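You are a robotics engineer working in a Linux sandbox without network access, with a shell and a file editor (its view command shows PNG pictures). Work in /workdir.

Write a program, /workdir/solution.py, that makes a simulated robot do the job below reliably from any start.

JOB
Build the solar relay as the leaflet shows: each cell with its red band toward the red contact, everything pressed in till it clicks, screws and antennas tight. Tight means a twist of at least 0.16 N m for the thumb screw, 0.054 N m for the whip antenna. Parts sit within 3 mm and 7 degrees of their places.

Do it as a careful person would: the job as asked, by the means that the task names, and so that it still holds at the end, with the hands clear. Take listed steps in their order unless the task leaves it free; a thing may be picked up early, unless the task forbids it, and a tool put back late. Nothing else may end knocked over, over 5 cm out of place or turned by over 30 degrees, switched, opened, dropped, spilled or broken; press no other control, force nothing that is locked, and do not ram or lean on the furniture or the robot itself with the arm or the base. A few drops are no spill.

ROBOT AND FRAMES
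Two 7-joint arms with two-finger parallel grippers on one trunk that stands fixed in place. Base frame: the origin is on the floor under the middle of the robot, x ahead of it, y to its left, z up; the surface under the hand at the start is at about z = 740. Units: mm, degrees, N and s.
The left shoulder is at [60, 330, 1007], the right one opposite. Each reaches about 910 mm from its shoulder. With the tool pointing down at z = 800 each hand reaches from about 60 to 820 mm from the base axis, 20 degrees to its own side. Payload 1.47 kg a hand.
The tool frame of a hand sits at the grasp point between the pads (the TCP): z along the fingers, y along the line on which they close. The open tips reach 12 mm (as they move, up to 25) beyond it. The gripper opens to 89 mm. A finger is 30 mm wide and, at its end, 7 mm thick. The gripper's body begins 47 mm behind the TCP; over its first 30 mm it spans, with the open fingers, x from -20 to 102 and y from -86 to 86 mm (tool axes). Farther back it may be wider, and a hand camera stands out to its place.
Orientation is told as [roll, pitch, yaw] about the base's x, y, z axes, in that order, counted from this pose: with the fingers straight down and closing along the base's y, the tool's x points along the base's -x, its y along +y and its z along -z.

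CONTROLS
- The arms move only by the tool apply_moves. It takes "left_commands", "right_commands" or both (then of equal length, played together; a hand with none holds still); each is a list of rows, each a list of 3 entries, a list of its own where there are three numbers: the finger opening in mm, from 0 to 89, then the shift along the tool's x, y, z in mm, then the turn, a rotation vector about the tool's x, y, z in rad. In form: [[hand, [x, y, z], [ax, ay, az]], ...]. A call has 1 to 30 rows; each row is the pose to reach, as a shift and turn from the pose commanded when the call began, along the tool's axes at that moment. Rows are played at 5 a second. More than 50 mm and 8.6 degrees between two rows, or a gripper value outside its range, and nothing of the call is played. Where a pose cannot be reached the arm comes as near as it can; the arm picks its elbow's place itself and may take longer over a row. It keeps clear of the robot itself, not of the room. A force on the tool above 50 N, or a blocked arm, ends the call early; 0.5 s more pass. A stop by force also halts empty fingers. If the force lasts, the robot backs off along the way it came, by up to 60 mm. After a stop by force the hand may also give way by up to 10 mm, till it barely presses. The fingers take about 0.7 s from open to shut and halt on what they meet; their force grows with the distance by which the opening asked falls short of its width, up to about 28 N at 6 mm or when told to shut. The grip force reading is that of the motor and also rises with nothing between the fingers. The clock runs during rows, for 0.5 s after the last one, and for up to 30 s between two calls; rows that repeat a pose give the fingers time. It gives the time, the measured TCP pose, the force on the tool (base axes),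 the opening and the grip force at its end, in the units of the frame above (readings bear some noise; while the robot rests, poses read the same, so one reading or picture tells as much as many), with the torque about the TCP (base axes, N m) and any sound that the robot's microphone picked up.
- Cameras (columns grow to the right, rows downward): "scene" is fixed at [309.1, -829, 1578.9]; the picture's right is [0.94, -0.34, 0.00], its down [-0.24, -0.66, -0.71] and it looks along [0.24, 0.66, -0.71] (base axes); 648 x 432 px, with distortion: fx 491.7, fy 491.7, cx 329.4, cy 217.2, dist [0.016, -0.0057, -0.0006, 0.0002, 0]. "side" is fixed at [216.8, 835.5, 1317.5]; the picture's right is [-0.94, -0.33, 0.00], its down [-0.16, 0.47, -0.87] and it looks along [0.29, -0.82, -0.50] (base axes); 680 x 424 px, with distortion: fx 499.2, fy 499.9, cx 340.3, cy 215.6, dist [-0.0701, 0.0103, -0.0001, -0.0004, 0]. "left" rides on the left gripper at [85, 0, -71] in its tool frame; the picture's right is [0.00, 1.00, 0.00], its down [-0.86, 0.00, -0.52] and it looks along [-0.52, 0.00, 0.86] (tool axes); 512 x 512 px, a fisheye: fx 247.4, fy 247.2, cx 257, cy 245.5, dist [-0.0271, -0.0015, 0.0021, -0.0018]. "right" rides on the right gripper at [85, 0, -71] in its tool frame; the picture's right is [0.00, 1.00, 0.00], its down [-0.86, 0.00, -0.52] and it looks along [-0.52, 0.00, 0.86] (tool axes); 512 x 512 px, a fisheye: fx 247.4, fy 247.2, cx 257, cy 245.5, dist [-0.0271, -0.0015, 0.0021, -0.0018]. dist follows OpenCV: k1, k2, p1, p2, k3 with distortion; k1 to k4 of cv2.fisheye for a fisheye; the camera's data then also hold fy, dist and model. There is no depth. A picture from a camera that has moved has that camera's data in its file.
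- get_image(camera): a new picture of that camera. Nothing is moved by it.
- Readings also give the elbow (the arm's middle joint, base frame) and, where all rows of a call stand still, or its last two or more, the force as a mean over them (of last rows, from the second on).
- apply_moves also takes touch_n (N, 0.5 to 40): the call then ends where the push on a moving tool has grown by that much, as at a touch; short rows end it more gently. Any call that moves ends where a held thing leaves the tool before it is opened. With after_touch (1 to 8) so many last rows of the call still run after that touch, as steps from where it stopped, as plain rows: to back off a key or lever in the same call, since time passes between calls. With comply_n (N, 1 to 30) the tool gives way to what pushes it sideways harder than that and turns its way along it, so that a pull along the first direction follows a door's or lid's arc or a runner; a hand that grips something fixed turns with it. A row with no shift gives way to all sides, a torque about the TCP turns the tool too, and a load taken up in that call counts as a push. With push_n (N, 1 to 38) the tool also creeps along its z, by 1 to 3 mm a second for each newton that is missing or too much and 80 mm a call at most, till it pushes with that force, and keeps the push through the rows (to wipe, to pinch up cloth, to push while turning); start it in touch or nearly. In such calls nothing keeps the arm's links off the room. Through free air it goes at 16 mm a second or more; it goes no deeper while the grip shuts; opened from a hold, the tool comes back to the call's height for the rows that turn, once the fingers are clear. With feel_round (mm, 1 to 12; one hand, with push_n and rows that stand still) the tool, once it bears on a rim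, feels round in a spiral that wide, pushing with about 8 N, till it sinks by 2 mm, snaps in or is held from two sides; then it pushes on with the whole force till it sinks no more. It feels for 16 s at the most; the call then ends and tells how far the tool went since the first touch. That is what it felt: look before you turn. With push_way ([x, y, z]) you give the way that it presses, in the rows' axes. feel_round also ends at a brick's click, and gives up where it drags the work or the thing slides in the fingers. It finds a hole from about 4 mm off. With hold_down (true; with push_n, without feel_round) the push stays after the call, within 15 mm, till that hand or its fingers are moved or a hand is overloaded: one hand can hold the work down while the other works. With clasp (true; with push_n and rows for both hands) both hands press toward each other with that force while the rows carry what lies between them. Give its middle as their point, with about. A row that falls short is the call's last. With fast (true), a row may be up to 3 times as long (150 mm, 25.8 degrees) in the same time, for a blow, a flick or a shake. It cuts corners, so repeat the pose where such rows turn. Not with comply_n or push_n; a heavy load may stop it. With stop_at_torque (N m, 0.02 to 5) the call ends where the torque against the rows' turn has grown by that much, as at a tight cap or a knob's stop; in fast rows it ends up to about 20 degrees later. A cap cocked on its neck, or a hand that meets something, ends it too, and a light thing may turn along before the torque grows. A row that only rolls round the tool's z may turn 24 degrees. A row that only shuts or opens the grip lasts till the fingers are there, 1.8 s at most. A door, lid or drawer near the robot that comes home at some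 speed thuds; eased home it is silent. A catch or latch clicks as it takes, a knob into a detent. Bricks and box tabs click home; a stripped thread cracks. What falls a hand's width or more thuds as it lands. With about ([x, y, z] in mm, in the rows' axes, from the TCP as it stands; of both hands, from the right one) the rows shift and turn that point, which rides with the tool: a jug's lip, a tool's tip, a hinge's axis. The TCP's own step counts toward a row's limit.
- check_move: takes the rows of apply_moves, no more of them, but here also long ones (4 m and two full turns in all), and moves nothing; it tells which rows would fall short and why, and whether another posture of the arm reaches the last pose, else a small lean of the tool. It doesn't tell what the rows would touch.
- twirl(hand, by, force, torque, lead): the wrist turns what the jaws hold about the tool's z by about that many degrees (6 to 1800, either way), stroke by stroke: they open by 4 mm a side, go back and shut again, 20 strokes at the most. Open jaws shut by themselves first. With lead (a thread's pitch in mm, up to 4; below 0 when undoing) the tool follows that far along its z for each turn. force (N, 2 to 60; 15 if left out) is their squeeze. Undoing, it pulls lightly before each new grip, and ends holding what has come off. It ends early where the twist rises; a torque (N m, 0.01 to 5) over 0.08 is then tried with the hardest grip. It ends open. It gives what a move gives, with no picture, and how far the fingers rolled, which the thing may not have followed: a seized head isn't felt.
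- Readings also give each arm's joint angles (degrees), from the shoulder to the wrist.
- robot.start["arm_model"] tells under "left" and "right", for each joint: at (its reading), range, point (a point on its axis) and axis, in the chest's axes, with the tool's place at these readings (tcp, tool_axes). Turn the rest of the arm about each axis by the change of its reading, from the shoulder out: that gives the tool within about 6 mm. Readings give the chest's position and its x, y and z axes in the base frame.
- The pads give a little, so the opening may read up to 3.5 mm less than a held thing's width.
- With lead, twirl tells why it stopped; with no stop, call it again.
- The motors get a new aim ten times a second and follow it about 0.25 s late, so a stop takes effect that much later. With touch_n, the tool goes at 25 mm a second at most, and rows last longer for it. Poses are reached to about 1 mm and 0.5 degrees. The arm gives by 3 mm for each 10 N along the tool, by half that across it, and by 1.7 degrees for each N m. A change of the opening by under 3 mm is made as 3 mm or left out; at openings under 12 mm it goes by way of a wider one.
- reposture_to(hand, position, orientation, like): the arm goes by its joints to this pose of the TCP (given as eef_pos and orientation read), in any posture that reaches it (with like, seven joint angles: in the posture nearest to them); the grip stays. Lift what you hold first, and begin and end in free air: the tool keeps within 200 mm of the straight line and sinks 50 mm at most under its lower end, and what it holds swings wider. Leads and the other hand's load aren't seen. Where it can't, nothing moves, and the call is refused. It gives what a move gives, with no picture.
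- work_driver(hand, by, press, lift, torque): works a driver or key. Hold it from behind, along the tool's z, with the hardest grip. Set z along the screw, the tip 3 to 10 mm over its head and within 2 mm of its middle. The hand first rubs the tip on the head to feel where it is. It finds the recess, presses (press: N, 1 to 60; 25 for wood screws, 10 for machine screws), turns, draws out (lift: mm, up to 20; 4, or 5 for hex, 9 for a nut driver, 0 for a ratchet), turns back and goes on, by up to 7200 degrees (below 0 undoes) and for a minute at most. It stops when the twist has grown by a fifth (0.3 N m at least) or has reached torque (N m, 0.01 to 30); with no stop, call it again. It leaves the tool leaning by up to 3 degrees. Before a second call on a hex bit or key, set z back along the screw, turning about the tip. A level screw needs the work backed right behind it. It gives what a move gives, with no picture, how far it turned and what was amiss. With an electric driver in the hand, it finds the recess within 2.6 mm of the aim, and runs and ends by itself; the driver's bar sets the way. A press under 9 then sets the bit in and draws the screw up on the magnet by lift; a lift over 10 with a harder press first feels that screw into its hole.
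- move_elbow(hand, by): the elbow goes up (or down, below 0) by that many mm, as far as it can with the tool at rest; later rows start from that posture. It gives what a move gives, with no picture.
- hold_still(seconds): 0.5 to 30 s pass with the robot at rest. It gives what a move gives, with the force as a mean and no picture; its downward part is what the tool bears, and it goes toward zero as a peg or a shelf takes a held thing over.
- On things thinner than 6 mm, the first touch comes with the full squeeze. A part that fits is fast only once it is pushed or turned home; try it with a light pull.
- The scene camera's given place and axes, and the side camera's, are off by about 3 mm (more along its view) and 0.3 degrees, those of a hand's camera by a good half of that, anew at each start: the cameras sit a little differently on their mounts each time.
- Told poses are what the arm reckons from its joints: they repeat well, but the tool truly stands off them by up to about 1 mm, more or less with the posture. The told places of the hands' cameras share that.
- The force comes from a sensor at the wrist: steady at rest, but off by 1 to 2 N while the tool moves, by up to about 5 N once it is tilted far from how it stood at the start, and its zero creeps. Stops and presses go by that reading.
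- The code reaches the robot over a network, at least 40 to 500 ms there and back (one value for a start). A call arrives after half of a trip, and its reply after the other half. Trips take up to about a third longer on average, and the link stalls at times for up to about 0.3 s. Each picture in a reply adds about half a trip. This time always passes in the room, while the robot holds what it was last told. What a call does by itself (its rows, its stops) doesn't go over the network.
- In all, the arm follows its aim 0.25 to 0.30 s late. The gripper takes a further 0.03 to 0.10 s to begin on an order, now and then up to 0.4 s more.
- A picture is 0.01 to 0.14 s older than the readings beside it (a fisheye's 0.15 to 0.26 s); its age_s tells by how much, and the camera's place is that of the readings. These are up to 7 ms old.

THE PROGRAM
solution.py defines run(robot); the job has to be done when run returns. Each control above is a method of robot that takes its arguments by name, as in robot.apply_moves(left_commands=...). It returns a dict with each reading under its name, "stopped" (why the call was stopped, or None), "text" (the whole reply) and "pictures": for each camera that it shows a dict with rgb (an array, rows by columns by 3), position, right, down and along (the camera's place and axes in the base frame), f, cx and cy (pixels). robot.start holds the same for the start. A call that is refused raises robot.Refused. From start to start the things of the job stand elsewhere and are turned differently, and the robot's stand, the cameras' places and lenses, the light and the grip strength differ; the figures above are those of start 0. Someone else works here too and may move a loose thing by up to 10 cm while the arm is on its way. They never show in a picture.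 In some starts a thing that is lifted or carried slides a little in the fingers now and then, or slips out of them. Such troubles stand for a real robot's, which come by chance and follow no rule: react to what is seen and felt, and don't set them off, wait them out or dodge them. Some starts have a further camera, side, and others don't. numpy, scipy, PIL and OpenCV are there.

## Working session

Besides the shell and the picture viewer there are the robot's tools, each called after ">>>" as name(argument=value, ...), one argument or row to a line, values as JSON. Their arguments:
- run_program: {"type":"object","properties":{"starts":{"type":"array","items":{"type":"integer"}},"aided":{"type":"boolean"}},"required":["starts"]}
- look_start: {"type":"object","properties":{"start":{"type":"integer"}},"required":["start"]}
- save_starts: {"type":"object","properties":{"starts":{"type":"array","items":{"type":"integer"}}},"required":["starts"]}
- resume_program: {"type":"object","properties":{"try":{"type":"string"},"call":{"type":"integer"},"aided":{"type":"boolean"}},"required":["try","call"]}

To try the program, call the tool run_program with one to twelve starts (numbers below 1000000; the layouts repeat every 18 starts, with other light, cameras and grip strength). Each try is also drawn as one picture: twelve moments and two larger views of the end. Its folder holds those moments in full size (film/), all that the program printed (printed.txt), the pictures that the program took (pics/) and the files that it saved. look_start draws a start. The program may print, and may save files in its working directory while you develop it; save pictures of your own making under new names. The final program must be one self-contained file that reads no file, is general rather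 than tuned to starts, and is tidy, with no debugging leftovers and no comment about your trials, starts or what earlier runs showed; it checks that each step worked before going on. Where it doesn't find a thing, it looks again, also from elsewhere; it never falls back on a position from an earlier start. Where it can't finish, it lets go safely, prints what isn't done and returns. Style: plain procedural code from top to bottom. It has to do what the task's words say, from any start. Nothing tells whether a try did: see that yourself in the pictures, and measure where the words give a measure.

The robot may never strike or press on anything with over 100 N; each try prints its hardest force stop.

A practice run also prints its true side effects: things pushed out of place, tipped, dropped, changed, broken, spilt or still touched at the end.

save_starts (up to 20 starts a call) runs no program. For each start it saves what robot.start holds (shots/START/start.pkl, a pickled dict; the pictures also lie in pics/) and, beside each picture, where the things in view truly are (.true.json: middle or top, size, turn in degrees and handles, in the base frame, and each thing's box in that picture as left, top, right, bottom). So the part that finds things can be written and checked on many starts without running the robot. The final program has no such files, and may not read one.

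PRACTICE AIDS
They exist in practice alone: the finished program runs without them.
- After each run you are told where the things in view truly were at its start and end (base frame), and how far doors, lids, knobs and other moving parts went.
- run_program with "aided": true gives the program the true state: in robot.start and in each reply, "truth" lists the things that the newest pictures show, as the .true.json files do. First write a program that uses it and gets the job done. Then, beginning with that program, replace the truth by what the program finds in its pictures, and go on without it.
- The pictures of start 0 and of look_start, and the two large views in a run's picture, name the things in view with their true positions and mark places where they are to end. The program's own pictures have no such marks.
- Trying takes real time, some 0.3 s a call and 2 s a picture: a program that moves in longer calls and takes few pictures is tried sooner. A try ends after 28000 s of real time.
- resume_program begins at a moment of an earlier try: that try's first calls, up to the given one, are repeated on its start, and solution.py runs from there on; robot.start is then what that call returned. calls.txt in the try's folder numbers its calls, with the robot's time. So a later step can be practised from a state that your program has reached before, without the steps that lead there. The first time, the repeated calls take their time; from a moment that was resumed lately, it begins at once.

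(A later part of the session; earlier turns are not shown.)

```bash
cd /workdir && cat src/30_shapes.py src/35_things.py
```

```text
# ---------------------------------------------------------------- shapes

# Each colour with the least and most light on it, and the most white sheen.
COLOURS = dict(
    mat=((168, 156, 127), 0.5, 1.2, 0), paper=((208, 204, 194), 0.7, 1.15, 0), black=((48, 47, 45), 0.3, 1.5, 0),
    slate=((80, 80, 83), 0.4, 1.4, 0), grey=((138, 141, 138), 0.72, 1.25, 0), steel=((172, 166, 155), 0.35, 1.45, 0),
    white=((218, 214, 202), 0.4, 1.1, 0), cream=((222, 214, 188), 0.3, 1.1, 0), brass=((190, 140, 55), 0.25, 1.3, 25),
    yellow=((160, 138, 42), 0.5, 1.15, 75), orange=((212, 120, 55), 0.28, 1.1, 45), red=((150, 40, 36), 0.35, 1.25, 75),
    purple=((66, 38, 84), 0.55, 1.25, 80), blue=((38, 58, 100), 0.55, 1.2, 80), navy=((45, 54, 100), 0.6, 1.2, 70),
    teal=((58, 142, 138), 0.35, 1.1, 35), green=((52, 104, 48), 0.35, 1.2, 35), board=((35, 92, 58), 0.5, 1.15, 75),
    pink=((140, 112, 105), 0.6, 1.4, 0))
NAMES = list(COLOURS)
SIGHTS = unit(np.array([(math.cos(2.39996 * k) * math.sqrt(1 - z * z), math.sin(2.39996 * k) * math.sqrt(1 - z * z), z)
                        for k, z in enumerate(np.linspace(-0.99, 0.99, 120))]))


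def prism(outline, low, high, colour, taper=1.0, flat=False, place=np.eye(4)):
    """A convex solid between two heights. A flat one is only print on a face."""
    outline = np.array(outline, float)
    middle = outline.mean(0)
    count = len(outline)
    foot = carry(place, np.c_[outline, np.full(count, low)])
    top = carry(place, np.c_[middle + (outline - middle) * taper, np.full(count, high)])
    sides = unit(np.cross(np.roll(foot, -1, 0) - foot, top - foot))
    normals = np.r_[sides, [-place[:3, 2], place[:3, 2]]]
    offsets = (normals * np.r_[foot, foot[:1], top[:1]]).sum(1)
    return dict(foot=foot, top=top, normals=normals, offsets=offsets, colour=NAMES.index(colour), flat=flat)


def box(xs, ys, zs, colour, **more):
    return prism([(xs[0], ys[0]), (xs[1], ys[0]), (xs[1], ys[1]), (xs[0], ys[1])], *zs, colour, **more)


def block(x, y, length, width, zs, colour, **more):
    return box((x - length / 2, x + length / 2), (y - width / 2, y + width / 2), zs, colour, **more)


def rod(x, y, diameter, zs, colour, **more):
    angles = np.arange(20) * math.pi / 10
    return prism(np.c_[x + diameter * 0.504 * np.cos(angles), y + diameter * 0.504 * np.sin(angles)], *zs, colour, **more)


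def label(x, y, length, width, z, colour):
    return block(x, y, length, width, (z - 0.1, z + 0.1), colour, flat=True)


def hole(x, y, diameter, z, colour="black"):
    return rod(x, y, diameter, (z - 0.1, z + 0.1), colour, flat=True)


def shape(solids):
    """Solids stacked for casting rays and measuring distances."""
    corners = np.concatenate([np.r_[solid["foot"], solid["top"]] for solid in solids])
    middle = (corners.min(0) + corners.max(0)) / 2
    return dict(solids=solids, corners=corners, middle=middle, radius=np.linalg.norm(corners - middle, axis=1).max(),
                normals=np.concatenate([solid["normals"] for solid in solids]),
                offsets=np.concatenate([solid["offsets"] for solid in solids]),
                starts=np.cumsum([0] + [len(solid["offsets"]) for solid in solids[:-1]]),
                colours=np.array([solid["colour"] for solid in solids]))


def cast(model, origins, ways):
    """For rays in the model's frame: the distance to the first solid and that solid's index."""
    along = (ways @ model["normals"].T).astype(np.float32)
    along[along == 0] = 1e-9
    steps = (model["offsets"] - origins @ model["normals"].T).astype(np.float32) / along
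    enter = np.maximum.reduceat(np.where(along < 0, steps, -np.inf), model["starts"], axis=1)
    leave = np.minimum.reduceat(np.where(along > 0, steps, np.inf), model["starts"], axis=1)
    enter[(enter > leave) | (leave < 0)] = np.inf
    return enter.min(1), enter.argmin(1)


def distance(model, points):
    """About how far points in the model's frame lie outside it; below 0 inside."""
    heights = points @ model["normals"].T - model["offsets"]
    return np.maximum.reduceat(heights, model["starts"], axis=1).min(1)


def spread(start, end, pitch):
    count = max(1, round(np.linalg.norm(end - start) / pitch))
    return start + (end - start) * ((np.arange(count) + 0.5) / count)[:, None]


def edges_of(solids, pitch):
    """Points on the solids' edges: place, direction, the normals of both faces, the solid's index, a length."""
    rows = []
    for index, solid in enumerate(solids):
        foot, top, normals = solid["foot"], solid["top"], solid["normals"]
        for k in range(len(foot)):
            lines = [(top[k - 1], top[k], k - 1, -1)]
            if not solid["flat"]:
                lines += [(foot[k - 1], foot[k], k - 1, -2), (foot[k], top[k], k - 1, k)]
            for start, end, one, other in lines:
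                points = spread(start, end, pitch)
                rest = np.r_[unit(end - start), normals[one % len(foot)], normals[other], index,
                             np.linalg.norm(end - start) / len(points)]
                rows.append(np.c_[points, np.tile(rest, (len(points), 1))])
    return np.concatenate(rows)


def skin_of(model, count):
    """Evenly strewn points on the outer surface: place, colour, and the area that each shows along every sight."""
    faces = []
    for solid in model["solids"]:
        foot, top = solid["foot"], solid["top"]
        for k in range(len(foot)):
            faces += [(foot[k - 1], foot[k], top[k]), (foot[k - 1], top[k], top[k - 1]),
                      (top.mean(0), top[k - 1], top[k]), (foot.mean(0), foot[k], foot[k - 1])]
    faces = np.array(faces)
    normals = np.cross(faces[:, 1] - faces[:, 0], faces[:, 2] - faces[:, 0]) / 2
    areas = np.cumsum(np.linalg.norm(normals, axis=1))
    picks = np.searchsorted(areas, (np.arange(count) + 0.5) / count * areas[-1])
    root, share = np.sqrt(np.arange(count) * 0.7548777 % 1), np.arange(count) * 0.5698403 % 1
    points = (np.c_[1 - root, root * (1 - share), root * share][:, :, None] * faces[picks]).sum(1)
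    normals = unit(normals[picks])
    depth, first = cast(model, points + 0.5 * normals, -normals)
    outer = depth > 0.45
    points, normals, first = points[outer], normals[outer], first[outer]
    shown = [np.maximum(normals @ sight, 0) * np.isinf(cast(model, points + 0.3 * normals, np.tile(sight, (len(points), 1)))[0])
             for sight in SIGHTS]
    return dict(points=points, colours=model["colours"][first], shown=np.array(shown) * areas[-1] / count)


def strew(weights, count):
    """Indices that follow the weights evenly."""
    return np.searchsorted(np.cumsum(weights), (np.arange(count) + 0.5) / count * weights.sum())


def facing(edges, sights):
    """Which edge points lie on an outline or a crease, seen from these directions."""
    one, other = (edges[:, 6:9] * sights).sum(1), (edges[:, 9:12] * sights).sum(1)
    sharp = (edges[:, 6:9] * edges[:, 9:12]).sum(1) < 0.7
    return (((one * other < 0) | (sharp & (np.minimum(one, other) > 0)))
            & (np.abs((edges[:, 3:6] * sights).sum(1)) < 0.93))


def looks_of(model):
    """For every sight a few points of the skin, of the edges and just along them; and the area and length they stand for."""
    count, skin = int(np.clip(2.5 * model["radius"], 56, 220)), model["skin"]
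    looks = dict(points=[], colours=[], area=skin["shown"].sum(1), length=[])
    for sight, shown in zip(SIGHTS, skin["shown"]):
        edges = model["edges"][facing(model["edges"], sight)]
        edges = edges[np.isinf(cast(model, edges[:, :3] + 0.7 * sight, sight[None])[0])]
        lengths = edges[:, 13] * np.linalg.norm(np.cross(edges[:, 3:6], sight), axis=1)
        on_skin, edges = strew(shown, count), edges[strew(lengths, count)]
        looks["points"].append(np.r_[skin["points"][on_skin], edges[:, :3], edges[:, :3] + edges[:, 3:6]])
        looks["colours"].append(skin["colours"][on_skin])
        looks["length"].append(lengths.sum())
    return {key: np.array(values, int if key == "colours" else np.float32) for key, values in looks.items()}


def model_of(solids, pitch=2.5, count=900):
    model = shape(solids)
    model["pieces"] = [shape([solid]) for solid in solids if not solid["flat"]]
    model["edges"] = edges_of(solids, pitch)
    model["skin"] = skin_of(model, count)
    return model


# ---------------------------------------------------------------- the things' measures

SOCKETS = dict(radio=(22, 26), position=(66, 26), charger=(22, -26), sensor=(66, -26))
PLUGS = dict(radio=(21, 15, 9), position=(17, 11, 11), charger=(23, 16, 6), sensor=(15, 8, 8))
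CANS = dict(radio=(16, 17, 18.6), position=(17, 17, 18.6), charger=(16, 16, 19.6), sensor=(14, 18, 19.6))
CELL_BAYS = (-68, -30)
KEEPER_POSTS = ((-49, 22), (-49, -22))
RINGS = ((-11, 44), (-11, -44))
FUSE_SLOT = (-49, -48)
EARS = ((-103, -20), (103, -20))
JACKS = ((-74, 40), (74, 40))
VENT = (0, 45)
RACK_PEGS = (-46, -88)
FIXED = ("leaflet", "bin", "case", "tray", "rack")


def wedge(x, y, measures, margin, zs, colour, **more):
    """A module's keyed plug, or with a margin its socket."""
    wide, narrow, deep = (measure / 2 + margin for measure in measures)
    return prism([(x - narrow, y - deep), (x + narrow, y - deep), (x + wide, y + deep), (x - wide, y + deep)],
                 *zs, colour, **more)


def module(kind, colour, can_colour):
    length, width, top = CANS[kind]
    return [wedge(0, 0, PLUGS[kind], 0, (0, 8), "black"), block(0, 0, 28, 32, (8, 9.6), colour),
            block(0, 1.5, length, width, (9.6, top), can_colour)]


def case_solids():
    solids = [block(0, 0, 184, 114, (0, 4), "slate"), box((2, 86), (-48, 48), (6.5, 8.5), "board")]
    for side in (-1, 1):
        solids += [block(0, side * 58.5, 190, 3, (0, 19.5), "slate"), block(side * 93.5, 0, 3, 114, (0, 19.5), "slate"),
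                   label(0, side * 58.5, 190, 3, 19.5, "pink"), label(side * 93.5, 0, 3, 114, 19.5, "pink")]
        solids += [rod(end * 88.5, side * 53.5, 5.6, (4, 25), "slate") for end in (-1, 1)]
    for x, y in EARS:
        solids += [rod(x, y, 18, (0, 20), "grey"), hole(x, y, 5.3, 20)]
    for x, y in RINGS:
        solids += [rod(x, y, 22.3, (4, 15.6), "white"), hole(x, y, 16.7, 15.6, "slate")]
    for x in CELL_BAYS:
        solids += [label(x, 11, 14, 14, 4, "red"), label(x, -11, 14, 14, 4, "black"), label(x, -7.5, 10, 5, 4.1, "white"),
                   block(x, 36, 18, 6, (4, 26), "red"), block(x, -36, 18, 6, (4, 26), "black")]
        solids += [block(x, y, 24, 8, (4, 12), "black") for y in (-22, 22)]
    for x, y in KEEPER_POSTS:
        solids += [block(x, y, 10, 10, (4, 27), "black"), block(x, y, 5.2, 5.2, (27, 36), "black")]
    for name, (x, y) in SOCKETS.items():
        solids += [wedge(x, y, PLUGS[name], 2, (8.5, 15.7), "black")]
    return solids + [block(*FUSE_SLOT, 22.4, 9, (4, 18.3), "black")]


def lid_solids():
    solids = [block(0, 0, 190, 120, (0, 30), "grey"), block(0, 0, 24, 18, (30, 50), "grey"),
              rod(*VENT, 16, (30, 36.5), "grey"), hole(*VENT, 10.5, 36.5, "grey")]
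    for x, y in EARS:
        solids += [rod(x, y, 17, (0, 30), "grey"), hole(x, y, 6, 30)]
    for x, y in JACKS:
        solids += [rod(x, y, 10, (30, 32), "brass"), rod(x, y, 6, (32, 38), "brass")]
    return solids


def tray_solids():
    nests = [block(-50, y, 14, 22, (6, 13), "slate") for y in (-70, -22, 26, 74)]
    nests += [block(x, y, 14, 22, (6, 20), "slate") for x in (-4, 44) for y in (23, 70)]
    nests += [rod(44, y, 22, (6, 14), "slate") for y in (-26, -73)] + [block(-2, -49, 8, 22, (6, 13), "slate")]
    return [block(0, 0, 136, 184, (0, 5.5), "slate")] + nests


def leaflet_solids():
    slope = turn("y", -61)
    return [box((0, 297), (-210, 210), (-3, 0), "paper", place=shift(z=4) @ slope)]


def all_solids():
    return dict(
        case=case_solids(), lid=lid_solids(), tray=tray_solids(),
        radio=module("radio", "blue", "steel"), position=module("position", "purple", "steel"),
        charger=module("charger", "red", "black"), sensor=module("sensor", "yellow", "steel"),
        cell=[rod(0, 0, 18, (-32.5, -19.5), "teal"), rod(0, 0, 18, (-19.5, -12.5), "black"),
              rod(0, 0, 18, (-12.5, 12.5), "teal"), rod(0, 0, 18, (12.5, 19.5), "red"), rod(0, 0, 18, (19.5, 32.5), "teal"),
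              hole(0, 0, 13, 32.5, "steel"), hole(0, 0, 13, -32.5, "steel")],
        fuse=[block(0, 0, 16, 3, (0, 7.5), "steel"), block(0, 0, 19, 6, (7.5, 20), "orange")],
        capsule=[rod(0, 0, 16, (0, 4.3), "cream"), rod(0, 0, 16, (4.3, 6.8), "slate"), rod(0, 0, 16, (6.8, 23.2), "cream"),
                 rod(0, 0, 16, (23.2, 25.7), "slate"), rod(0, 0, 16, (25.7, 30), "cream")],
        keeper=[block(0, 0, 62, 13, (0, 12), "white")],
        screw=[rod(0, 0, 5, (0, 40), "steel"), rod(0, 0, 23, (40, 52), "black")],
        vent=[rod(0, 0, 8.5, (0, 6), "green"), rod(0, 0, 18, (6, 16), "green"), rod(0, 0, 18, (16, 18), "green", taper=0.83)],
        panel=[block(0, 0, 30, 24, (0, 11), "black"), block(0, 0, 112, 56, (11, 17), "slate"),
               label(0, 0, 106, 50, 17, "navy")],
        leaflet=leaflet_solids(), bin=[block(0, 0, 160, 140, (0, 100), "green")],
        antenna=[rod(0, 0, 14, (0, 7), "brass"), rod(0, 0, 13, (7, 30), "black"), rod(0, 0, 10.2, (30, 94), "black", taper=0.88)],
        rack=[block(0, 0, 50, 206, (0, 5.5), "slate"), rod(0, 88, 11.5, (5.5, 46), "slate"),
              rod(0, 40, 11.5, (5.5, 46), "slate"), rod(0, -4, 15, (5.5, 13), "slate")],
    )


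def all_seats():
    """The leaflet's steps in their order: each part's kind and its pose in the case."""
    seats = [(kind, shift(x, y, 8.5)) for kind, (x, y) in SOCKETS.items()]
    seats += [("fuse", shift(*FUSE_SLOT, 10.8))] + [("cell", shift(x, 0, 17) @ turn("x", -90)) for x in CELL_BAYS]
    seats += [("capsule", shift(x, y, 4)) for x, y in RINGS] + [("keeper", shift(x, y, 27)) for x, y in KEEPER_POSTS]
    seats += [("lid", shift(z=20))] + [("screw", shift(x, y, 10)) for x, y in EARS]
    seats += [("panel", shift(z=59)), ("vent", shift(*VENT, 50.5))]
    return seats + [("antenna", shift(x, y, 52)) for x, y in JACKS]


@functools.cache
def rests(kind):
    """The ways in which a thing can lie on a level top, with its middle over the origin."""
    tilts = dict(cell=[("x", 90)], fuse=[("x", 90)], screw=[("x", 90), ("x", 180)], capsule=[("x", 0), ("x", 90)],
                 keeper=[("x", 0), ("x", 90), ("x", 180)], vent=[("x", 0), ("x", 90), ("x", 180)],
                 antenna=[("x", 0), ("x", 91)], panel=[("x", 0), ("x", 180)]).get(kind, [("x", 0)])
    if kind in SOCKETS:
        tilts += [("x", 35), ("x", -35), ("x", 180), ("x", 132), ("x", -124), ("y", 121), ("y", -121)]
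    part, poses = STATE["models"][kind], []
    for tilt in tilts:
        pose = turn(*tilt) @ shift(*-part["middle"])
        poses.append(lifted(pose, -carry(pose, part["corners"])[:, 2].min()))
    return poses


def tips(opening):
    """How far the fingertips stand beyond the TCP."""
    return math.sqrt(55 ** 2 - (opening / 2 - 9) ** 2) - 30.3


def finger_solids(opening):
    """The ends of both fingers in the tool frame: pad, plate and rib."""
    end, inner = tips(opening), opening / 2 + 0.2
    bends = np.radians([0, 30, 60, 90])
    solids = []
    for side in (np.eye(4), turn("z", 180)):
        for radius, ys in ((3.1, (-inner - 1.9, -inner)), (4.5, (-inner - 6.6, -inner - 1.9))):
            corner = np.c_[11.5 + radius * np.cos(bends), end - 4.5 + radius * np.sin(bends)]
            half = np.r_[[(11.5 + radius, end - 34)], corner]
            solids.append(prism(np.r_[half, half[::-1] * [-1, 1]], *ys, "black", place=side @ turn("x", 90)))
        solids.append(box((-8, 8), (inner + 6.6, inner + 13.6), (end - 34, end - 12), "black", place=side))
    return solids


def hand_boxes(opening):
    """The gripper behind its fingers' ends, without the camera."""
    end, inner = tips(opening), opening / 2
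    outer = 59 + 0.32 * opening
    boxes = [((-27, 30), (-53, 53), (-80, -44)), ((-38, 38), (-54, 54), (-230, -80)), ((-59, -38), (-22, 22), (-120, -80))]
    for side in (-1, 1):
        boxes += [((-16, 16), sorted((side * inner, side * (inner + 21))), (end - 70, end - 32)),
                  ((-10, 10), sorted((side * (inner + 20), side * outer)), (end - 95, end - 45))]
    return boxes


def hand_shape(opening, fingers=True):
    return shape([box(*sides, "black") for sides in hand_boxes(opening)] + (finger_solids(opening) if fingers else []))


def box_points(sides, pitch):
    """A grid of points on the faces of a box."""
    lines = [np.linspace(low, high, math.ceil((high - low) / pitch) + 1) for low, high in sides]
    points = np.stack(np.meshgrid(*lines), -1).reshape(-1, 3)
    return points[(points[:, :, None] == np.array(sides)).any((1, 2))]


@functools.cache
def hand_points(opening):
    """Points on the fingers' ends, and on the rest of the hand with its camera."""
    end, inner = tips(opening), opening / 2
    finger = np.r_[box_points(((-15, 15), (inner + 0.5, inner + 7), (end - 7, end)), 3.8),
                   box_points(((-15, 15), (inner + 0.5, inner + 7), (end - 32, end - 12)), 7),
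                   box_points(((-8, 8), (inner + 7, inner + 13.5), (end - 32, end - 12)), 7)]
    camera = [((73, 112), (-16, 16), (-100, -62)), ((30, 95), (-12, 12), (-150, -100))]
    body = np.concatenate([box_points(sides, 22) for sides in hand_boxes(opening) + camera])
    return np.r_[finger, finger * [1, -1, 1]], body


def all_models():
    models = {kind: model_of(solids) for kind, solids in all_solids().items()}
    for each in models.values():
        each["looks"] = looks_of(each)
    return models
```

```bash
cd /workdir && cat src/40_vision.py src/50_room.py
```

```text
# ---------------------------------------------------------------- pictures

MOUNT = shift(85, 0, -71) @ turn("y", -31.1) @ turn("z", 90)


def colour_tables():
    """For each colour, how well each of 32^3 pixel values fits it in some light."""
    cube = (np.indices((32, 32, 32)).reshape(3, -1).T * 8 + 4).astype(np.float32)
    tables = []
    for colour, dim, bright, sheen in COLOURS.values():
        best = np.full(len(cube), np.inf, np.float32)
        for light, white in itertools.product(np.linspace(dim, bright, 14), np.linspace(0, sheen, 5 if sheen else 1)):
            off = cube - np.minimum(np.array(colour) * light + white * np.array([1, 0.97, 0.9]), 252).astype(np.float32)
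            level = off.mean(1, keepdims=True)
            best = np.minimum(best, ((off - level) ** 2).sum(1) / 8 ** 2 + level[:, 0] ** 2 / 10 ** 2)
        tables.append(np.exp(-best / 2))
    return np.array(tables)


def bins(rgb):
    levels = np.clip(rgb, 0, 255).astype(np.int32) >> 3
    return levels[..., 0] * 1024 + levels[..., 1] * 32 + levels[..., 2]


def pixels(view, points):
    """Where points in the camera's frame show in its fisheye picture."""
    x, y, z = points[..., 0], points[..., 1], points[..., 2]
    off = np.sqrt(x * x + y * y) + 1e-9
    angle = np.arctan2(off, z)
    square = angle * angle
    k = [float(value) for value in view["dist"]]
    scale = angle * (1 + square * (k[0] + square * (k[1] + square * (k[2] + square * k[3])))) / off
    return np.stack([float(view["cx"]) + float(view["f"]) * x * scale, float(view["cy"]) + float(view["fy"]) * y * scale], -1)


def rays(view, places):
    """The directions in the camera's frame that pixels look along."""
    x, y = (places[..., 0] - view["cx"]) / view["f"], (places[..., 1] - view["cy"]) / view["fy"]
    bent = np.hypot(x, y) + 1e-9
    angle, k = bent, view["dist"]
    for _ in range(5):
        square = angle * angle
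        angle = bent / (1 + square * (k[0] + square * (k[1] + square * (k[2] + square * k[3]))))
    return np.stack([x / bent * np.sin(angle), y / bent * np.sin(angle), np.cos(angle)], -1)


def sample(image, places):
    flat = places.reshape(len(places), -1, 2).astype(np.float32)
    values = cv2.remap(image, flat[..., 0], flat[..., 1], cv2.INTER_LINEAR, borderMode=cv2.BORDER_REPLICATE)
    return values.reshape(places.shape[:-1] + image.shape[2:])


def framed(view, places):
    return np.hypot(places[..., 0] - 255.5, places[..., 1] - 255.5) < 246


def covered(view, points, screens):
    """Which points (camera frame) lie behind the screens, a list of (model, pose in the base frame)."""
    hidden = np.zeros(len(points), bool)
    ranges = np.linalg.norm(points, axis=1)
    for model, pose in screens:
        local = inverse(pose) @ view["camera"]
        ways = (points / ranges[:, None]) @ local[:3, :3].T
        middle = model["middle"] - local[:3, 3]
        near = ~hidden & (middle @ middle - np.maximum(ways @ middle, 0) ** 2 < model["radius"] ** 2)
        if near.any():
            hidden[near] = cast(model, local[:3, 3], ways[near])[0] < ranges[near] - 1.0
    return hidden


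def outline(view, model, pose, screens):
    """The model's edge points that show: model points, pixels, normals there, and the colours on both sides."""
    edges = model["edges"]
    seen = inverse(view["camera"]) @ pose
    eye = inverse(seen)[:3, 3]
    edges = edges[facing(edges, unit(eye - edges[:, :3])) & framed(view, pixels(view, carry(seen, edges[:, :3])))]
    points = carry(seen, edges[:, :3])
    edges = edges[~covered(view, points + 0.6 * unit(points), [(model, pose)])
                  & ~covered(view, points, screens + [view["hand"]])]
    points = carry(seen, edges[:, :3])
    places = pixels(view, points)
    normals = unit(pixels(view, carry(seen, edges[:, :3] + 0.1 * edges[:, 3:6])) - places)[:, ::-1] * [1, -1]
    sides, keep = [], np.ones(len(edges), bool)
    for sign in (-1, 1):
        beside = rays(view, places + sign * 1.3 * normals)
        depth, first = cast(model, eye, beside @ seen[:3, :3])
        sides.append(np.where(np.isinf(depth), -1, model["colours"][first]))
        beside = rays(view, places + sign * 2.5 * normals)
        keep &= ~covered(view, beside * np.linalg.norm(points, axis=1, keepdims=True), [view["hand"]])
    keep &= (sides[0] >= 0) | (sides[1] >= 0)
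    return dict(points=edges[keep, :3], places=places[keep], normals=normals[keep], before=sides[0][keep],
                after=sides[1][keep], solid=edges[keep, 12].astype(int))


def match_edges(view, model, pose, reach, screens):
    """Looks across each edge point, up to reach pixels, for the step in colour that the model expects."""
    found = outline(view, model, pose, screens)
    found["view"] = view
    count = len(found["points"])
    if count == 0:
        return dict(found, targets=np.zeros((0, 2)), weights=np.zeros(0), offsets=np.zeros(0), worth=np.zeros(0))
    steps = np.arange(-reach - 1.5, reach + 1.6, 0.5)
    lines = found["places"][:, None] + steps[:, None] * found["normals"][:, None]
    along = found["normals"][:, None, ::-1] * [1, -1]
    profile = sum(sample(view["image"], lines + side * along) for side in (-1, 0, 1)) / 3
    slope = np.linalg.norm(profile[:, 2:] - profile[:, :-2], axis=2) / (0.5 + profile[:, 1:-1].mean(2) / 240)
    kinds = bins(profile)
    before, after = found["before"][:, None], found["after"][:, None]
    fit_before = np.where(before >= 0, STATE["tables"][before, kinds[:, :-6]], 1 - 0.5 * STATE["tables"][after, kinds[:, :-6]])
    fit_after = np.where(after >= 0, STATE["tables"][after, kinds[:, 6:]], 1 - 0.5 * STATE["tables"][before, kinds[:, 6:]])
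    here, left, right = slope[:, 2:-2], slope[:, 1:-3], slope[:, 3:-1]
    scores = (here >= left) * (here >= right) * np.maximum(here - 5, 0) / (here + 15) * (0.2 + 0.8 * fit_before) * (0.2 + 0.8 * fit_after)
    best = np.arange(count), (scores / (1 + (steps[3:-3] / reach) ** 2)).argmax(1)
    bend = np.maximum(2 * here[best] - left[best] - right[best], 1e-3)
    found["offsets"] = steps[3:-3][best[1]] + np.clip(0.25 * (right[best] - left[best]) / bend, -0.25, 0.25)
    found["targets"] = found["places"] + found["offsets"][:, None] * found["normals"]
    found["worth"] = np.where(found["before"] == found["after"], 0.3, 1.0)
    found["weights"] = scores[best] * found["worth"]
    return found


def misses(found, seen):
    """Pixel distances of the matched edges when the model stands at seen in the camera's frame."""
    return ((pixels(found["view"], carry(seen, found["points"])) - found["targets"]) * found["normals"]).sum(1)


def adjust(residuals, weights, start, leeway, width):
    """Robust least squares; leeway says how far each value may be from 0."""
    values = np.array(start, float)
    for _ in range(4):
        now = residuals(values)
        slopes = np.array([(residuals(values + step) - now) / 1e-3 for step in np.diag(leeway) * 1e-3]).T
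        trust = weights / (1 + (now / width) ** 2) ** 2
        values -= leeway * np.linalg.solve(slopes.T @ (trust[:, None] * slopes) + np.eye(len(values)),
                                           slopes.T @ (trust * now) + values / leeway)
    return values


def fit(sights, pose, leeway, reaches=(6, 4, 2.5, 1.5), screens=(), axes=np.eye(4)):
    """Moves a model till its edges lie on the pictures' edges. Sights are pairs of a view and the model in it;
    leeway is in mm and degrees along and about the axes. Gives the pose and the share of edges borne out."""
    pivot = shift(*carry(pose, sights[0][1]["middle"]))
    pivot[:3, :3] = axes[:3, :3]
    local = inverse(pivot) @ pose
    leeway = np.r_[leeway[:3], np.radians(leeway[3:])]
    values = np.zeros(6)
    frames = [inverse(view["camera"]) @ pivot for view, _ in sights]

    def residuals(six):
        moved = twist(six) @ local
        return np.concatenate([misses(found, frame @ moved) for found, frame in zip(founds, frames)])

    for reach in reaches:
        founds = [match_edges(view, shown, pivot @ twist(values) @ local, reach, list(screens)) for view, shown in sights]
        weights = np.concatenate([found["weights"] for found in founds])
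        values = adjust(residuals, weights, values, leeway, 0.6 * reach)
    worth = np.concatenate([found["worth"] for found in founds])
    support = (np.minimum(weights / 0.4, worth) * np.exp(-residuals(values) ** 2 / 1.2)).sum() / (worth.sum() + 5)
    return pivot @ twist(values) @ local, support


# ---------------------------------------------------------------- room for the hands

MAP_CORNER = np.array([0, -1150])
MAP_SIZE = np.array([1200, 2000])


def model(thing):
    return STATE["models"][thing["kind"]]


def middle(thing):
    return carry(thing["pose"], model(thing)["middle"])


def standing(*without):
    """The things whose places are known, but for those in a hand and the given ones."""
    return [thing for thing in STATE["things"].values()
            if thing["pose"] is not None and thing["hand"] is None and not any(thing is other for other in without)]


def relief(things):
    """Height maps of these things on the table: as they are, and grown sideways by 4 and by 14 mm."""
    heights = np.full(MAP_SIZE, TABLE, np.float32)
    for thing in things:
        back = inverse(thing["pose"])
        for piece in model(thing)["pieces"]:
            corners = carry(thing["pose"], piece["corners"])[:, :2] - MAP_CORNER
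            low = np.clip(corners.min(0).astype(int) - 1, 0, MAP_SIZE - 1)
            high = np.clip(corners.max(0).astype(int) + 3, 1, MAP_SIZE)
            cells = np.indices(high - low).reshape(2, -1).T + low + MAP_CORNER
            origins = carry(back, np.c_[cells, np.full(len(cells), 2000.0)])
            tops = 2000 - cast(piece, origins, -back[None, :3, 2])[0].reshape(high - low)
            patch = heights[low[0]:high[0], low[1]:high[1]]
            np.maximum(patch, tops, out=patch)
    near = cv2.dilate(heights, cv2.getStructuringElement(cv2.MORPH_ELLIPSE, (9, 9)))
    return heights, near, cv2.dilate(near, np.ones((19, 19), np.uint8))


def above(heights, points):
    """How far the lowest of each row of points stays above a height map."""
    cells = np.clip((points[..., :2] - MAP_CORNER + 0.5).astype(int), 0, MAP_SIZE - 1)
    return (points[..., 2] - heights[cells[..., 0], cells[..., 1]]).min(-1)


def headroom(heights, poses, points):
    poses = np.asarray(poses, np.float32).reshape(-1, 4, 4)
    return above(heights, points.astype(np.float32) @ np.swapaxes(poses[:, :3, :3], 1, 2) + poses[:, None, :3, 3])


def arm_room(maps, hand, joints):
    """How far the wrist and forearm stay above everything."""
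    places = chain(hand, joints)[1]
    spine = np.stack([places[:, 4] + share * (places[:, 3] - places[:, 4]) for share in (0, 0.2, 0.4, 0.7)], 1)
    around = np.array([(50, 0, -20), (-50, 0, -20), (0, 50, -20), (0, -50, -20), (0, 0, -58)])
    return above(maps[2], (spine[:, :, None] + around).reshape(len(joints), -1, 3))


def held(hand):
    return next((thing for thing in STATE["things"].values() if thing["hand"] == hand), None)


def travel_points(hand):
    """Points on the hand as it is now, and on what it holds."""
    fingers, body = hand_points(round(opening(hand)))
    points = [fingers[::3], body]
    thing = held(hand)
    if thing is not None:
        points.append(carry(thing["hold"], model(thing)["skin"]["points"][::3]))
    return np.concatenate(points)
```

```bash
cd /workdir && cat src/55_motion.py src/57_look.py src/58_search.py
```

```text
# ---------------------------------------------------------------- moving

class Trouble(Exception):
    """A step went wrong in a way that a new look and a new try may mend."""


def order(control, **arguments):
    """Calls a control and keeps its readings."""
    try:
        reply = getattr(STATE["robot"], control)(**arguments)
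    except STATE["robot"].Refused as refusal:
        raise Trouble(f"{control} was refused: {refusal}") from refusal
    STATE["now"] = {**STATE["now"], **reply}
    return reply


def tool(hand):
    pose = shift(*STATE["now"][hand + "_eef_pos"])
    pose[:3, :3] = Rotation.from_euler("xyz", STATE["now"][hand + "_orientation"], degrees=True).as_matrix()
    return pose @ DOWN


def opening(hand):
    return float(np.clip(STATE["now"][hand + "_opening"], 0, 89))


def force(hand):
    return np.array(STATE["now"][hand + "_force"])


def rows_to(hand, goals, step, rest=0):
    """Rows along straight lines from the tool's measured pose through the goals."""
    poses = [tool(hand)]
    for goal in goals:
        length, angle = apart(poses[-1], goal)
        poses += list(between(poses[-1], goal, max(1, math.ceil(length / step), math.ceil(angle / 8))))
    sixes = [untwist(inverse(poses[0]) @ pose) for pose in poses[1:] + poses[-1:] * rest]
    return [[STATE["grip"][hand], six[:3].tolist(), six[3:].tolist()] for six in sixes]


def move(hand, *goals, step=35, rest=0, **options):
    while len(rows_to(hand, goals, step, rest)) > 30 and step < 45:
        step *= 1.1
    reply = order("apply_moves", **{hand + "_commands": rows_to(hand, goals, step, rest)}, **options)
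    check_load(hand)
    return reply


def check_load(hand):
    """Notices a part that has left the fingers."""
    thing = held(hand)
    if thing is not None and opening(hand) < 0.45 * thing["width"]:
        thing.update(hand=None, pose=None, last=tool(hand) @ thing["hold"])
        raise Trouble(f"the {thing['name']} slipped out of the fingers")


def glide(hand, *goals, step=35):
    """A move through free air."""
    reply = move(hand, *goals, step=step)
    if reply["stopped"]:
        raise Trouble("a move was stopped: " + reply["stopped"])


def settle(hand, goal, within=0.3):
    for _ in range(3):
        length, angle = apart(tool(hand), goal)
        if length < within and angle < 0.3:
            return
        glide(hand, goal, step=15)
    if apart(tool(hand), goal)[0] > 2:
        raise Trouble("the arm falls short of its goal")


def set_grip(hand, width):
    STATE["grip"][hand] = float(width)
    order("apply_moves", **{hand + "_commands": [[float(width), [0, 0, 0], [0, 0, 0]]]})


def swing(hand, pose, joints):
    angles = Rotation.from_matrix((pose @ DOWN)[:3, :3]).as_euler("xyz", degrees=True)
    reply = order("reposture_to", hand=hand, position=pose[:3, 3].tolist(), orientation=angles.tolist(),
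                  like=joints.tolist())
    check_load(hand)
    if reply["stopped"]:
        raise Trouble("a swing was stopped: " + reply["stopped"])


def ways_out(hand, pose, maps, points):
    """Poses above and nearer to the shoulder that a straight move reaches: pose, joint angles, detour."""
    inward = (STATE["arms"][hand]["point"][0] - pose[:3, 3]) * [1, 1, 0]
    spare = max(np.linalg.norm(inward) - 380, 0)
    steps = [(0, 0), (20, 0), (45, 0), (75, 0), (110, 0), (45, 40), (80, 70), (130, 60), (130, 170), (190, 260)]
    poses = [shift(*(rise * UP + min(pull, spare) * unit(inward))) @ pose for rise, pull in steps]
    joints, costs = postures(hand, poses)
    least = min(headroom(maps[1], pose, points)[0] - 1, 8)
    return [(end, angles, rise + pull / 2) for end, angles, cost, (rise, pull) in zip(poses, joints, costs, steps)
            if np.isfinite(cost) and headroom(maps[1], between(pose, end, 20), points).min() > least]


def swing_is_clear(hand, start, end, maps, points):
    joints = np.linspace(start, end, 40)
    poses = chain(hand, joints)[0]
    places = poses[:, :3, 3]
    bulge = np.linalg.norm(places - np.linspace(places[0], places[-1], 40), axis=1).max()
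    return (bulge < 170 and places[:, 2].min() > min(places[0, 2], places[-1, 2]) - 40
            and headroom(maps[2], poses, points).min() > 18 and arm_room(maps, hand, joints).min() > 15)


def travel(hand, goal):
    """Takes the tool to a pose in free air, passing over everything no higher than is needed."""
    for other in HANDS:
        if other != hand and not STATE["aside"][other]:
            park(other)
    STATE["aside"][hand] = False
    go_over(hand, goal)


def go_over(hand, goal):
    maps, points = relief(standing()), travel_points(hand)
    here, now = tool(hand), np.array(STATE["now"][hand + "_joint angles"])
    ends = ways_out(hand, goal, maps, points)
    if not ends:
        raise Trouble("a pose is out of reach")
    least = min(headroom(maps[1], [here, goal], points).min() - 1, 10)
    if (np.abs(ends[0][1] - now).max() < 25 and apart(here, goal)[0] < 160
            and headroom(maps[1], between(here, goal, 25), points).min() > least):
        return glide(hand, goal)
    starts = ways_out(hand, here, maps, points)
    followed = solve(hand, [start for start, _, _ in starts], seeds=[now] * len(starts))[0] if starts else []
    starts = [(start, angles, detour) for (start, _, detour), angles in zip(starts, followed)] + [(here, now, 1)]
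    for start, end in sorted(itertools.product(starts, ends), key=lambda pair: pair[0][2] + pair[1][2]):
        if swing_is_clear(hand, start[1], end[1], maps, points):
            if start[2] > 1:
                glide(hand, start[0])
            swing(hand, *end[:2])
            if end[2] > 0:
                glide(hand, goal, step=25)
            return
    raise Trouble("there is no clear way")


def park(hand):
    side = 1 if hand == "left" else -1
    go_over(hand, shift(330, side * 540, 1000) @ turn("z", 180 + side * 20) @ DOWN)
    STATE["aside"][hand] = True


# ---------------------------------------------------------------- looking

def view_from(hand, picture):
    view = {key: picture[key] for key in ("f", "fy", "cx", "cy", "dist")}
    view.update(side=hand, tool=tool(hand), opening=opening(hand), camera=tool(hand) @ STATE["mounts"][hand],
                hand=(hand_shape(opening(hand)), tool(hand)), rgb=picture["rgb"])
    balance(view)
    return view


def balance(view):
    """Takes the camera's colour cast out of a picture and brings the table in it to the usual brightness."""
    view["image"] = (view["rgb"] * STATE["casts"][view["side"]]).astype(np.float32)
    some = view["image"][10:350:4, 30:480:4].reshape(-1, 3) + 1
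    red, green, blue = some.T
    table = green[(np.abs(red / green - 1.11) < 0.09) & (np.abs(blue / green - 0.81) < 0.07) & (green > 60)]
    if len(table) > 200:
        view["image"] *= 160 / float(np.percentile(table, 60))


def find_cast(hand, views):
    """Finds a camera's colour cast from the mat, which covers the far half of the table."""
    spots = np.array(list(itertools.product(range(600, 780, 12), range(-600, 300, 12), [TABLE])))
    colours = []
    for view in views:
        points = carry(inverse(view["camera"]), spots)
        points = points[framed(view, pixels(view, points)) & ~covered(view, points, [view["hand"]])]
        if len(points):
            colours.append(sample(view["rgb"], pixels(view, points)) + 1.0)
    colours = np.concatenate(colours)
    STATE["casts"][hand] = np.divide(COLOURS["mat"][0], 156) / np.median(colours / colours[:, 1:2], 0)
    for view in views:
        balance(view)


def look(hand):
    time.sleep(0.5)
    return view_from(hand, order("get_image", camera=hand)["pictures"][hand])


def calibrate(hand, views):
    """Finds how the camera sits on its mount from where the fingers show."""
    fingers = {width: model_of(finger_solids(width), 1.5, 10) for width in {round(view["opening"], 1) for view in views}}
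    sights = [(dict(view, camera=MOUNT, hand=(hand_shape(view["opening"], fingers=False), np.eye(4))),
               fingers[round(view["opening"], 1)]) for view in views]
    pose, support = fit(sights, np.eye(4), [3, 3, 3, 0.3, 0.3, 0.3], (12, 8, 5, 3, 2, 1.5))
    STATE["mounts"][hand] = inverse(pose) @ MOUNT
    for view in views:
        view["camera"] = view["tool"] @ STATE["mounts"][hand]
    return support


def screens(*without):
    """What may hide a thing: all others, held ones included."""
    things = [(model(thing), thing["pose"]) for thing in standing(*without)]
    return things + [(model(held(hand)), tool(hand) @ held(hand)["hold"]) for hand in HANDS
                     if held(hand) is not None and not any(held(hand) is other for other in without)]


def viewpoints(hand, target, distance, maps):
    """Tool poses that put a point in the clear part of the hand's picture, and a cost for each."""
    aim = DOWN @ inverse(shift(*carry(MOUNT, [0, -0.2 * distance, distance])))
    poses = np.array([shift(*target) @ turn("z", yaw) @ turn("y", tilt) @ aim
                      for yaw in range(0, 360, 20) for tilt in (-15, 0, 20, 40, 55)])
    joints, costs = postures(hand, poses)
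    room = np.minimum(headroom(maps[2], poses, travel_points(hand)), arm_room(maps, hand, joints))
    costs += np.abs(joints - STATE["now"][hand + "_joint angles"]).max(1) / 150
    return poses, np.where(room > 20, costs, np.inf)


# ---------------------------------------------------------------- searching the pictures

FIELD = np.stack(np.meshgrid(np.arange(280, 980, 4.0), np.arange(-840, 520, 4.0), indexing="ij"), -1)
TUMBLES = Rotation.random(700, random_state=1).as_matrix()


def layer(view, shown, pose):
    """How far a shape lies along each ray of a half-size picture."""
    local = inverse(pose) @ view["camera"]
    ways, depth = view["rays"] @ local[:3, :3].T, np.full(256 * 256, np.inf, np.float32)

    def meeting_ball(piece, among):
        centre = piece["middle"] - local[:3, 3]
        reach = centre @ centre - piece["radius"] ** 2
        return among if reach < 0 else among[ways[among] @ centre > math.sqrt(reach)]

    near = meeting_ball(shown, np.arange(len(ways)))
    for piece in shown.get("pieces", [shown]):
        some = meeting_ball(piece, near)
        if len(some):
            depth[some] = np.minimum(depth[some], cast(piece, local[:3, 3], ways[some])[0])
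    return depth.reshape(256, 256)


def prepare(view):
    """Adds to a view its rays, the grain of its edges, and where the hand and the table top show."""
    places = np.indices((256, 256))[::-1].reshape(2, -1).T * 2 + 0.5
    view["rays"] = rays(view, places)
    smooth = cv2.GaussianBlur(view["image"], (0, 0), 0.7)
    across, down = (cv2.Sobel(smooth, -1, *axis) / (4 + smooth.mean(2, keepdims=True) / 30) for axis in ((1, 0), (0, 1)))
    grain = np.dstack([(down ** 2 - across ** 2).sum(2), -2 * (across * down).sum(2)])
    grain /= (across ** 2 + down ** 2).sum(2, keepdims=True) + 12 ** 2
    view["grain"] = cv2.GaussianBlur(grain, (0, 0), 0.8).reshape(-1, 2)
    view["bins"] = bins(view["image"])
    blind = np.isfinite(layer(view, *view["hand"])) | ~framed(view, places).reshape(256, 256)
    view["blind"] = cv2.dilate(blind.astype(np.uint8), np.ones((3, 3), np.uint8)) > 0
    top = shape([box(FIELD[[0, -1], 0, 0], FIELD[0, [0, -1], 1], (TABLE - 1, TABLE), "mat")])
    view["table"], view["layers"] = layer(view, top, np.eye(4)), {}


def evidence(view, thing):
    """What each pixel says for the thing's colours, against those of whatever else is known to show there;
    and how far each ray is free."""
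    if "rays" not in view:
        prepare(view)
    layers = [np.full((256, 256), 5000, np.float32), view["table"]]
    for other in standing(thing):
        key = other["name"], other["pose"].tobytes()
        if key not in view["layers"]:
            view["layers"][key] = layer(view, model(other), other["pose"])
        layers.append(view["layers"][key])
    owners, depth = np.argmin(layers, 0), np.where(view["blind"], 0, np.min(layers, 0))
    owners[view["blind"]] = 0
    owners, depth = (np.repeat(np.repeat(half, 2, 0), 2, 1) for half in (owners, depth))
    usual = np.empty((512, 512), np.float32)
    for owner in np.flatnonzero(np.bincount(owners.ravel())):
        own = view["bins"][owners == owner]
        counts = ndimage.gaussian_filter(np.bincount(own, minlength=32 ** 3).reshape(32, 32, 32).astype(np.float32), 0.7)
        usual[owners == owner] = counts.ravel()[own] / (len(own) + 30) + 2e-6
    says = np.zeros((len(NAMES), 512, 512), np.float32)
    for colour in np.unique(model(thing)["skin"]["colours"]):
        doubt, table = 0.55 if NAMES[colour] == "steel" else 0.15, STATE["tables"][colour]
        odds = doubt + (1 - doubt) * table[view["bins"]] / table.sum() / usual
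        says[colour] = cv2.GaussianBlur(np.minimum(np.log(odds), 2.2), (0, 0), 0.6)
    return dict(view=view, says=says.reshape(len(NAMES), -1), depth=depth.ravel())


def cells_of(sight, points):
    """The pixels of points in the camera's frame, their numbers, and whether the points show there."""
    places = pixels(sight["view"], points)
    rounded = np.clip(places + 0.5, 0, 511).astype(np.int32)
    cells = rounded[..., 1] * 512 + rounded[..., 0]
    return places, cells, (points * points).sum(-1) < (sight["depth"][cells] + 4) ** 2


def rate(thing, sights, poses):
    """How well the thing at each pose explains the colours and edges in the sights; about 1 is a good match."""
    looks, count = model(thing)["looks"], model(thing)["looks"]["colours"].shape[1]
    scores, seen_share = np.zeros(len(poses)), np.zeros(len(poses))
    for sight in sights:
        seen = (inverse(sight["view"]["camera"]) @ poses).astype(np.float32)
        eyes = -np.einsum("nji,nj->ni", seen[:, :3, :3], seen[:, :3, 3]) - model(thing)["middle"]
        nearest = (eyes @ SIGHTS.T).argmax(1)
        places, cells, shows = cells_of(sight, looks["points"][nearest] @ np.swapaxes(seen[:, :3, :3], 1, 2) + seen[:, None, :3, 3])
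        colour = (sight["says"][looks["colours"][nearest], cells[:, :count]] * shows[:, :count]).mean(1)
        way = unit(places[:, 2 * count:] - places[:, count:2 * count])
        grain = sight["view"]["grain"][cells[:, count:2 * count]]
        edges = grain[..., 0] * (way[..., 0] ** 2 - way[..., 1] ** 2) + grain[..., 1] * 2 * way[..., 0] * way[..., 1]
        edges = ((edges - 0.12) * shows[:, count:2 * count]).mean(1)
        weight = 200 / np.linalg.norm(eyes, axis=1)
        scores += weight * (0.35 * colour * looks["area"][nearest] / looks["area"].mean()
                            + 1.6 * edges * looks["length"][nearest] / looks["length"].mean())
        seen_share += weight * (0.25 + 0.75 * shows.mean(1))
    return scores / (seen_share + 0.1)


def likely_spots(thing, sights, ground, around, count):
    """The places on the table where the thing's colours gather."""
    part = model(thing)
    cells = (FIELD - MAP_CORNER).astype(int)
    grid = np.dstack([FIELD, ground[cells[..., 0], cells[..., 1]] + rests(thing["kind"])[0][2] @ np.r_[part["middle"], 1]])
    colours, amounts = np.unique(part["looks"]["colours"][SIGHTS[:, 2] > -0.3], return_counts=True)
    sums, weights = np.zeros((len(colours),) + FIELD.shape[:2]), np.full(FIELD.shape[:2], 0.1)
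    for sight in sights:
        points = carry(inverse(sight["view"]["camera"]), grid).astype(np.float32)
        _, cells, shows = cells_of(sight, points)
        weight = shows * 300 ** 2 / (points * points).sum(-1)
        sums += np.maximum(sight["says"][colours[:, None, None], cells], 0) * weight
        weights += weight
    heat = sum(np.sqrt(amount * cv2.GaussianBlur(total / weights, (0, 0), part["radius"] / 9))
               for amount, total in zip(amounts, sums))
    heat *= np.linalg.norm(FIELD - around[0][:2], axis=2) < around[1]
    spots = []
    while len(spots) < count and heat.max() > 0:
        spots.append(grid[np.unravel_index(heat.argmax(), heat.shape)])
        heat[np.linalg.norm(FIELD - spots[-1][:2], axis=2) < 1.1 * part["radius"]] = 0
    return spots


def best_sights(sights, spot, count=4):
    """The nearest sights that show the surroundings of a spot."""
    ranked = []
    for sight in sights:
        points = carry(inverse(sight["view"]["camera"]), spot + 10 * SIGHTS[60::6])
        ranked.append(cells_of(sight, points)[2].mean() / np.linalg.norm(points[0]))
    return [sights[k] for k in np.argsort(ranked)[::-1][:count] if ranked[k] > 0.45 * max(ranked)]


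def jiggled(poses, centre, shifts, turns, chance):
    """The poses shifted at random, and turned at random about the thing's middle."""
    moved = poses.copy()
    moved[:, :3, :3] = Rotation.from_rotvec(chance.normal(size=(len(poses), 3)) * turns).as_matrix() @ poses[:, :3, :3]
    moved[:, :3, 3] += (poses - moved)[:, :3, :3] @ centre + chance.normal(size=(len(poses), 3)) * shifts
    return moved


def climb(judge, poses, centre, shifts, turns):
    """Improves the best of many poses by ever smaller random steps; gives the best pose and its score."""
    chance, scores = np.random.default_rng(0), judge(poses)
    for size, kept in zip(np.geomspace(1, 0.08, 16), np.geomspace(24, 3, 16).astype(int)):
        best = np.argsort(-scores)[:kept]
        tries = np.repeat(poses[best], 200 // len(best), 0)
        steps = size * chance.uniform(0.3, 1.3, (len(tries), 1))
        steps[::200 // len(best)] = 0
        tries = jiggled(tries, centre, steps * shifts, steps * turns, chance)
        rated = judge(tries).reshape(len(best), -1)
        poses, scores = tries.reshape(len(best), -1, 4, 4)[np.arange(len(best)), rated.argmax(1)], rated.max(1)
    return poses[scores.argmax()], scores.max()


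def pose_at(thing, sights, spot, ground, tumbled):
    """The best pose near a spot, either among those of rest or among all, and its score."""
    part, radius = model(thing), model(thing)["radius"]
    feet = np.r_[part["skin"]["points"][::8], part["corners"][::max(1, len(part["corners"]) // 60)]]

    def judge(poses):
        gaps = headroom(ground, poses, feet)
        poses[:, 2, 3] -= gaps - np.clip(gaps, -1, 2.5) if tumbled else gaps
        return rate(thing, sights, poses)

    if tumbled:
        poses = np.tile(np.eye(4), (len(TUMBLES), 1, 1))
        poses[:, :3, :3], poses[:, :3, 3] = TUMBLES, -TUMBLES @ part["middle"]
    else:
        poses = np.array([turn("z", yaw) @ rest for yaw in range(0, 360, 10) for rest in rests(thing["kind"])])
    poses = np.tile(shift(*spot[:2], TABLE) @ poses, (1500 // len(poses), 1, 1))
    poses = jiggled(poses, part["middle"], np.array([1, 1, 0]) * 0.2 * radius, 0, np.random.default_rng(0))
    step = 0.15 * radius + 1.5
    return climb(judge, poses, part["middle"], np.array([step, step, 2 * tumbled]), 0.25 * np.array([tumbled, tumbled, 1]))


def search(thing, views, around=((600, -150), 2000), count=4):
    """The thing's likeliest pose within a circle, by colours and edges in the views, and its score."""
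    sights = [evidence(view, thing) for view in views]
    ground = cv2.erode(relief(standing(thing))[0], np.ones((5, 5), np.uint8))
    best = dict(pose=None, score=0.0)
    for spot in likely_spots(thing, sights, ground, around, count):
        near = best_sights(sights, spot)
        for tumbled in (False, True)[:1 if thing["kind"] in FIXED else 2] if near else ():
            pose, score = pose_at(thing, near, spot, ground, tumbled)
            if score * (0.93 if tumbled else 1) > best["score"]:
                best = dict(pose=pose, score=score * (0.93 if tumbled else 1), tumbled=tumbled, sights=near)
    if best["pose"] is None:
        return None, 0.0
    tilt = 6 if best["tumbled"] else 0.7
    pose, _ = fit([(sight["view"], model(thing)) for sight in best["sights"]], best["pose"], [3, 3, 1, tilt, tilt, 6],
                  (4, 2.5, 1.5), screens(thing))
    return pose, best["score"]
```

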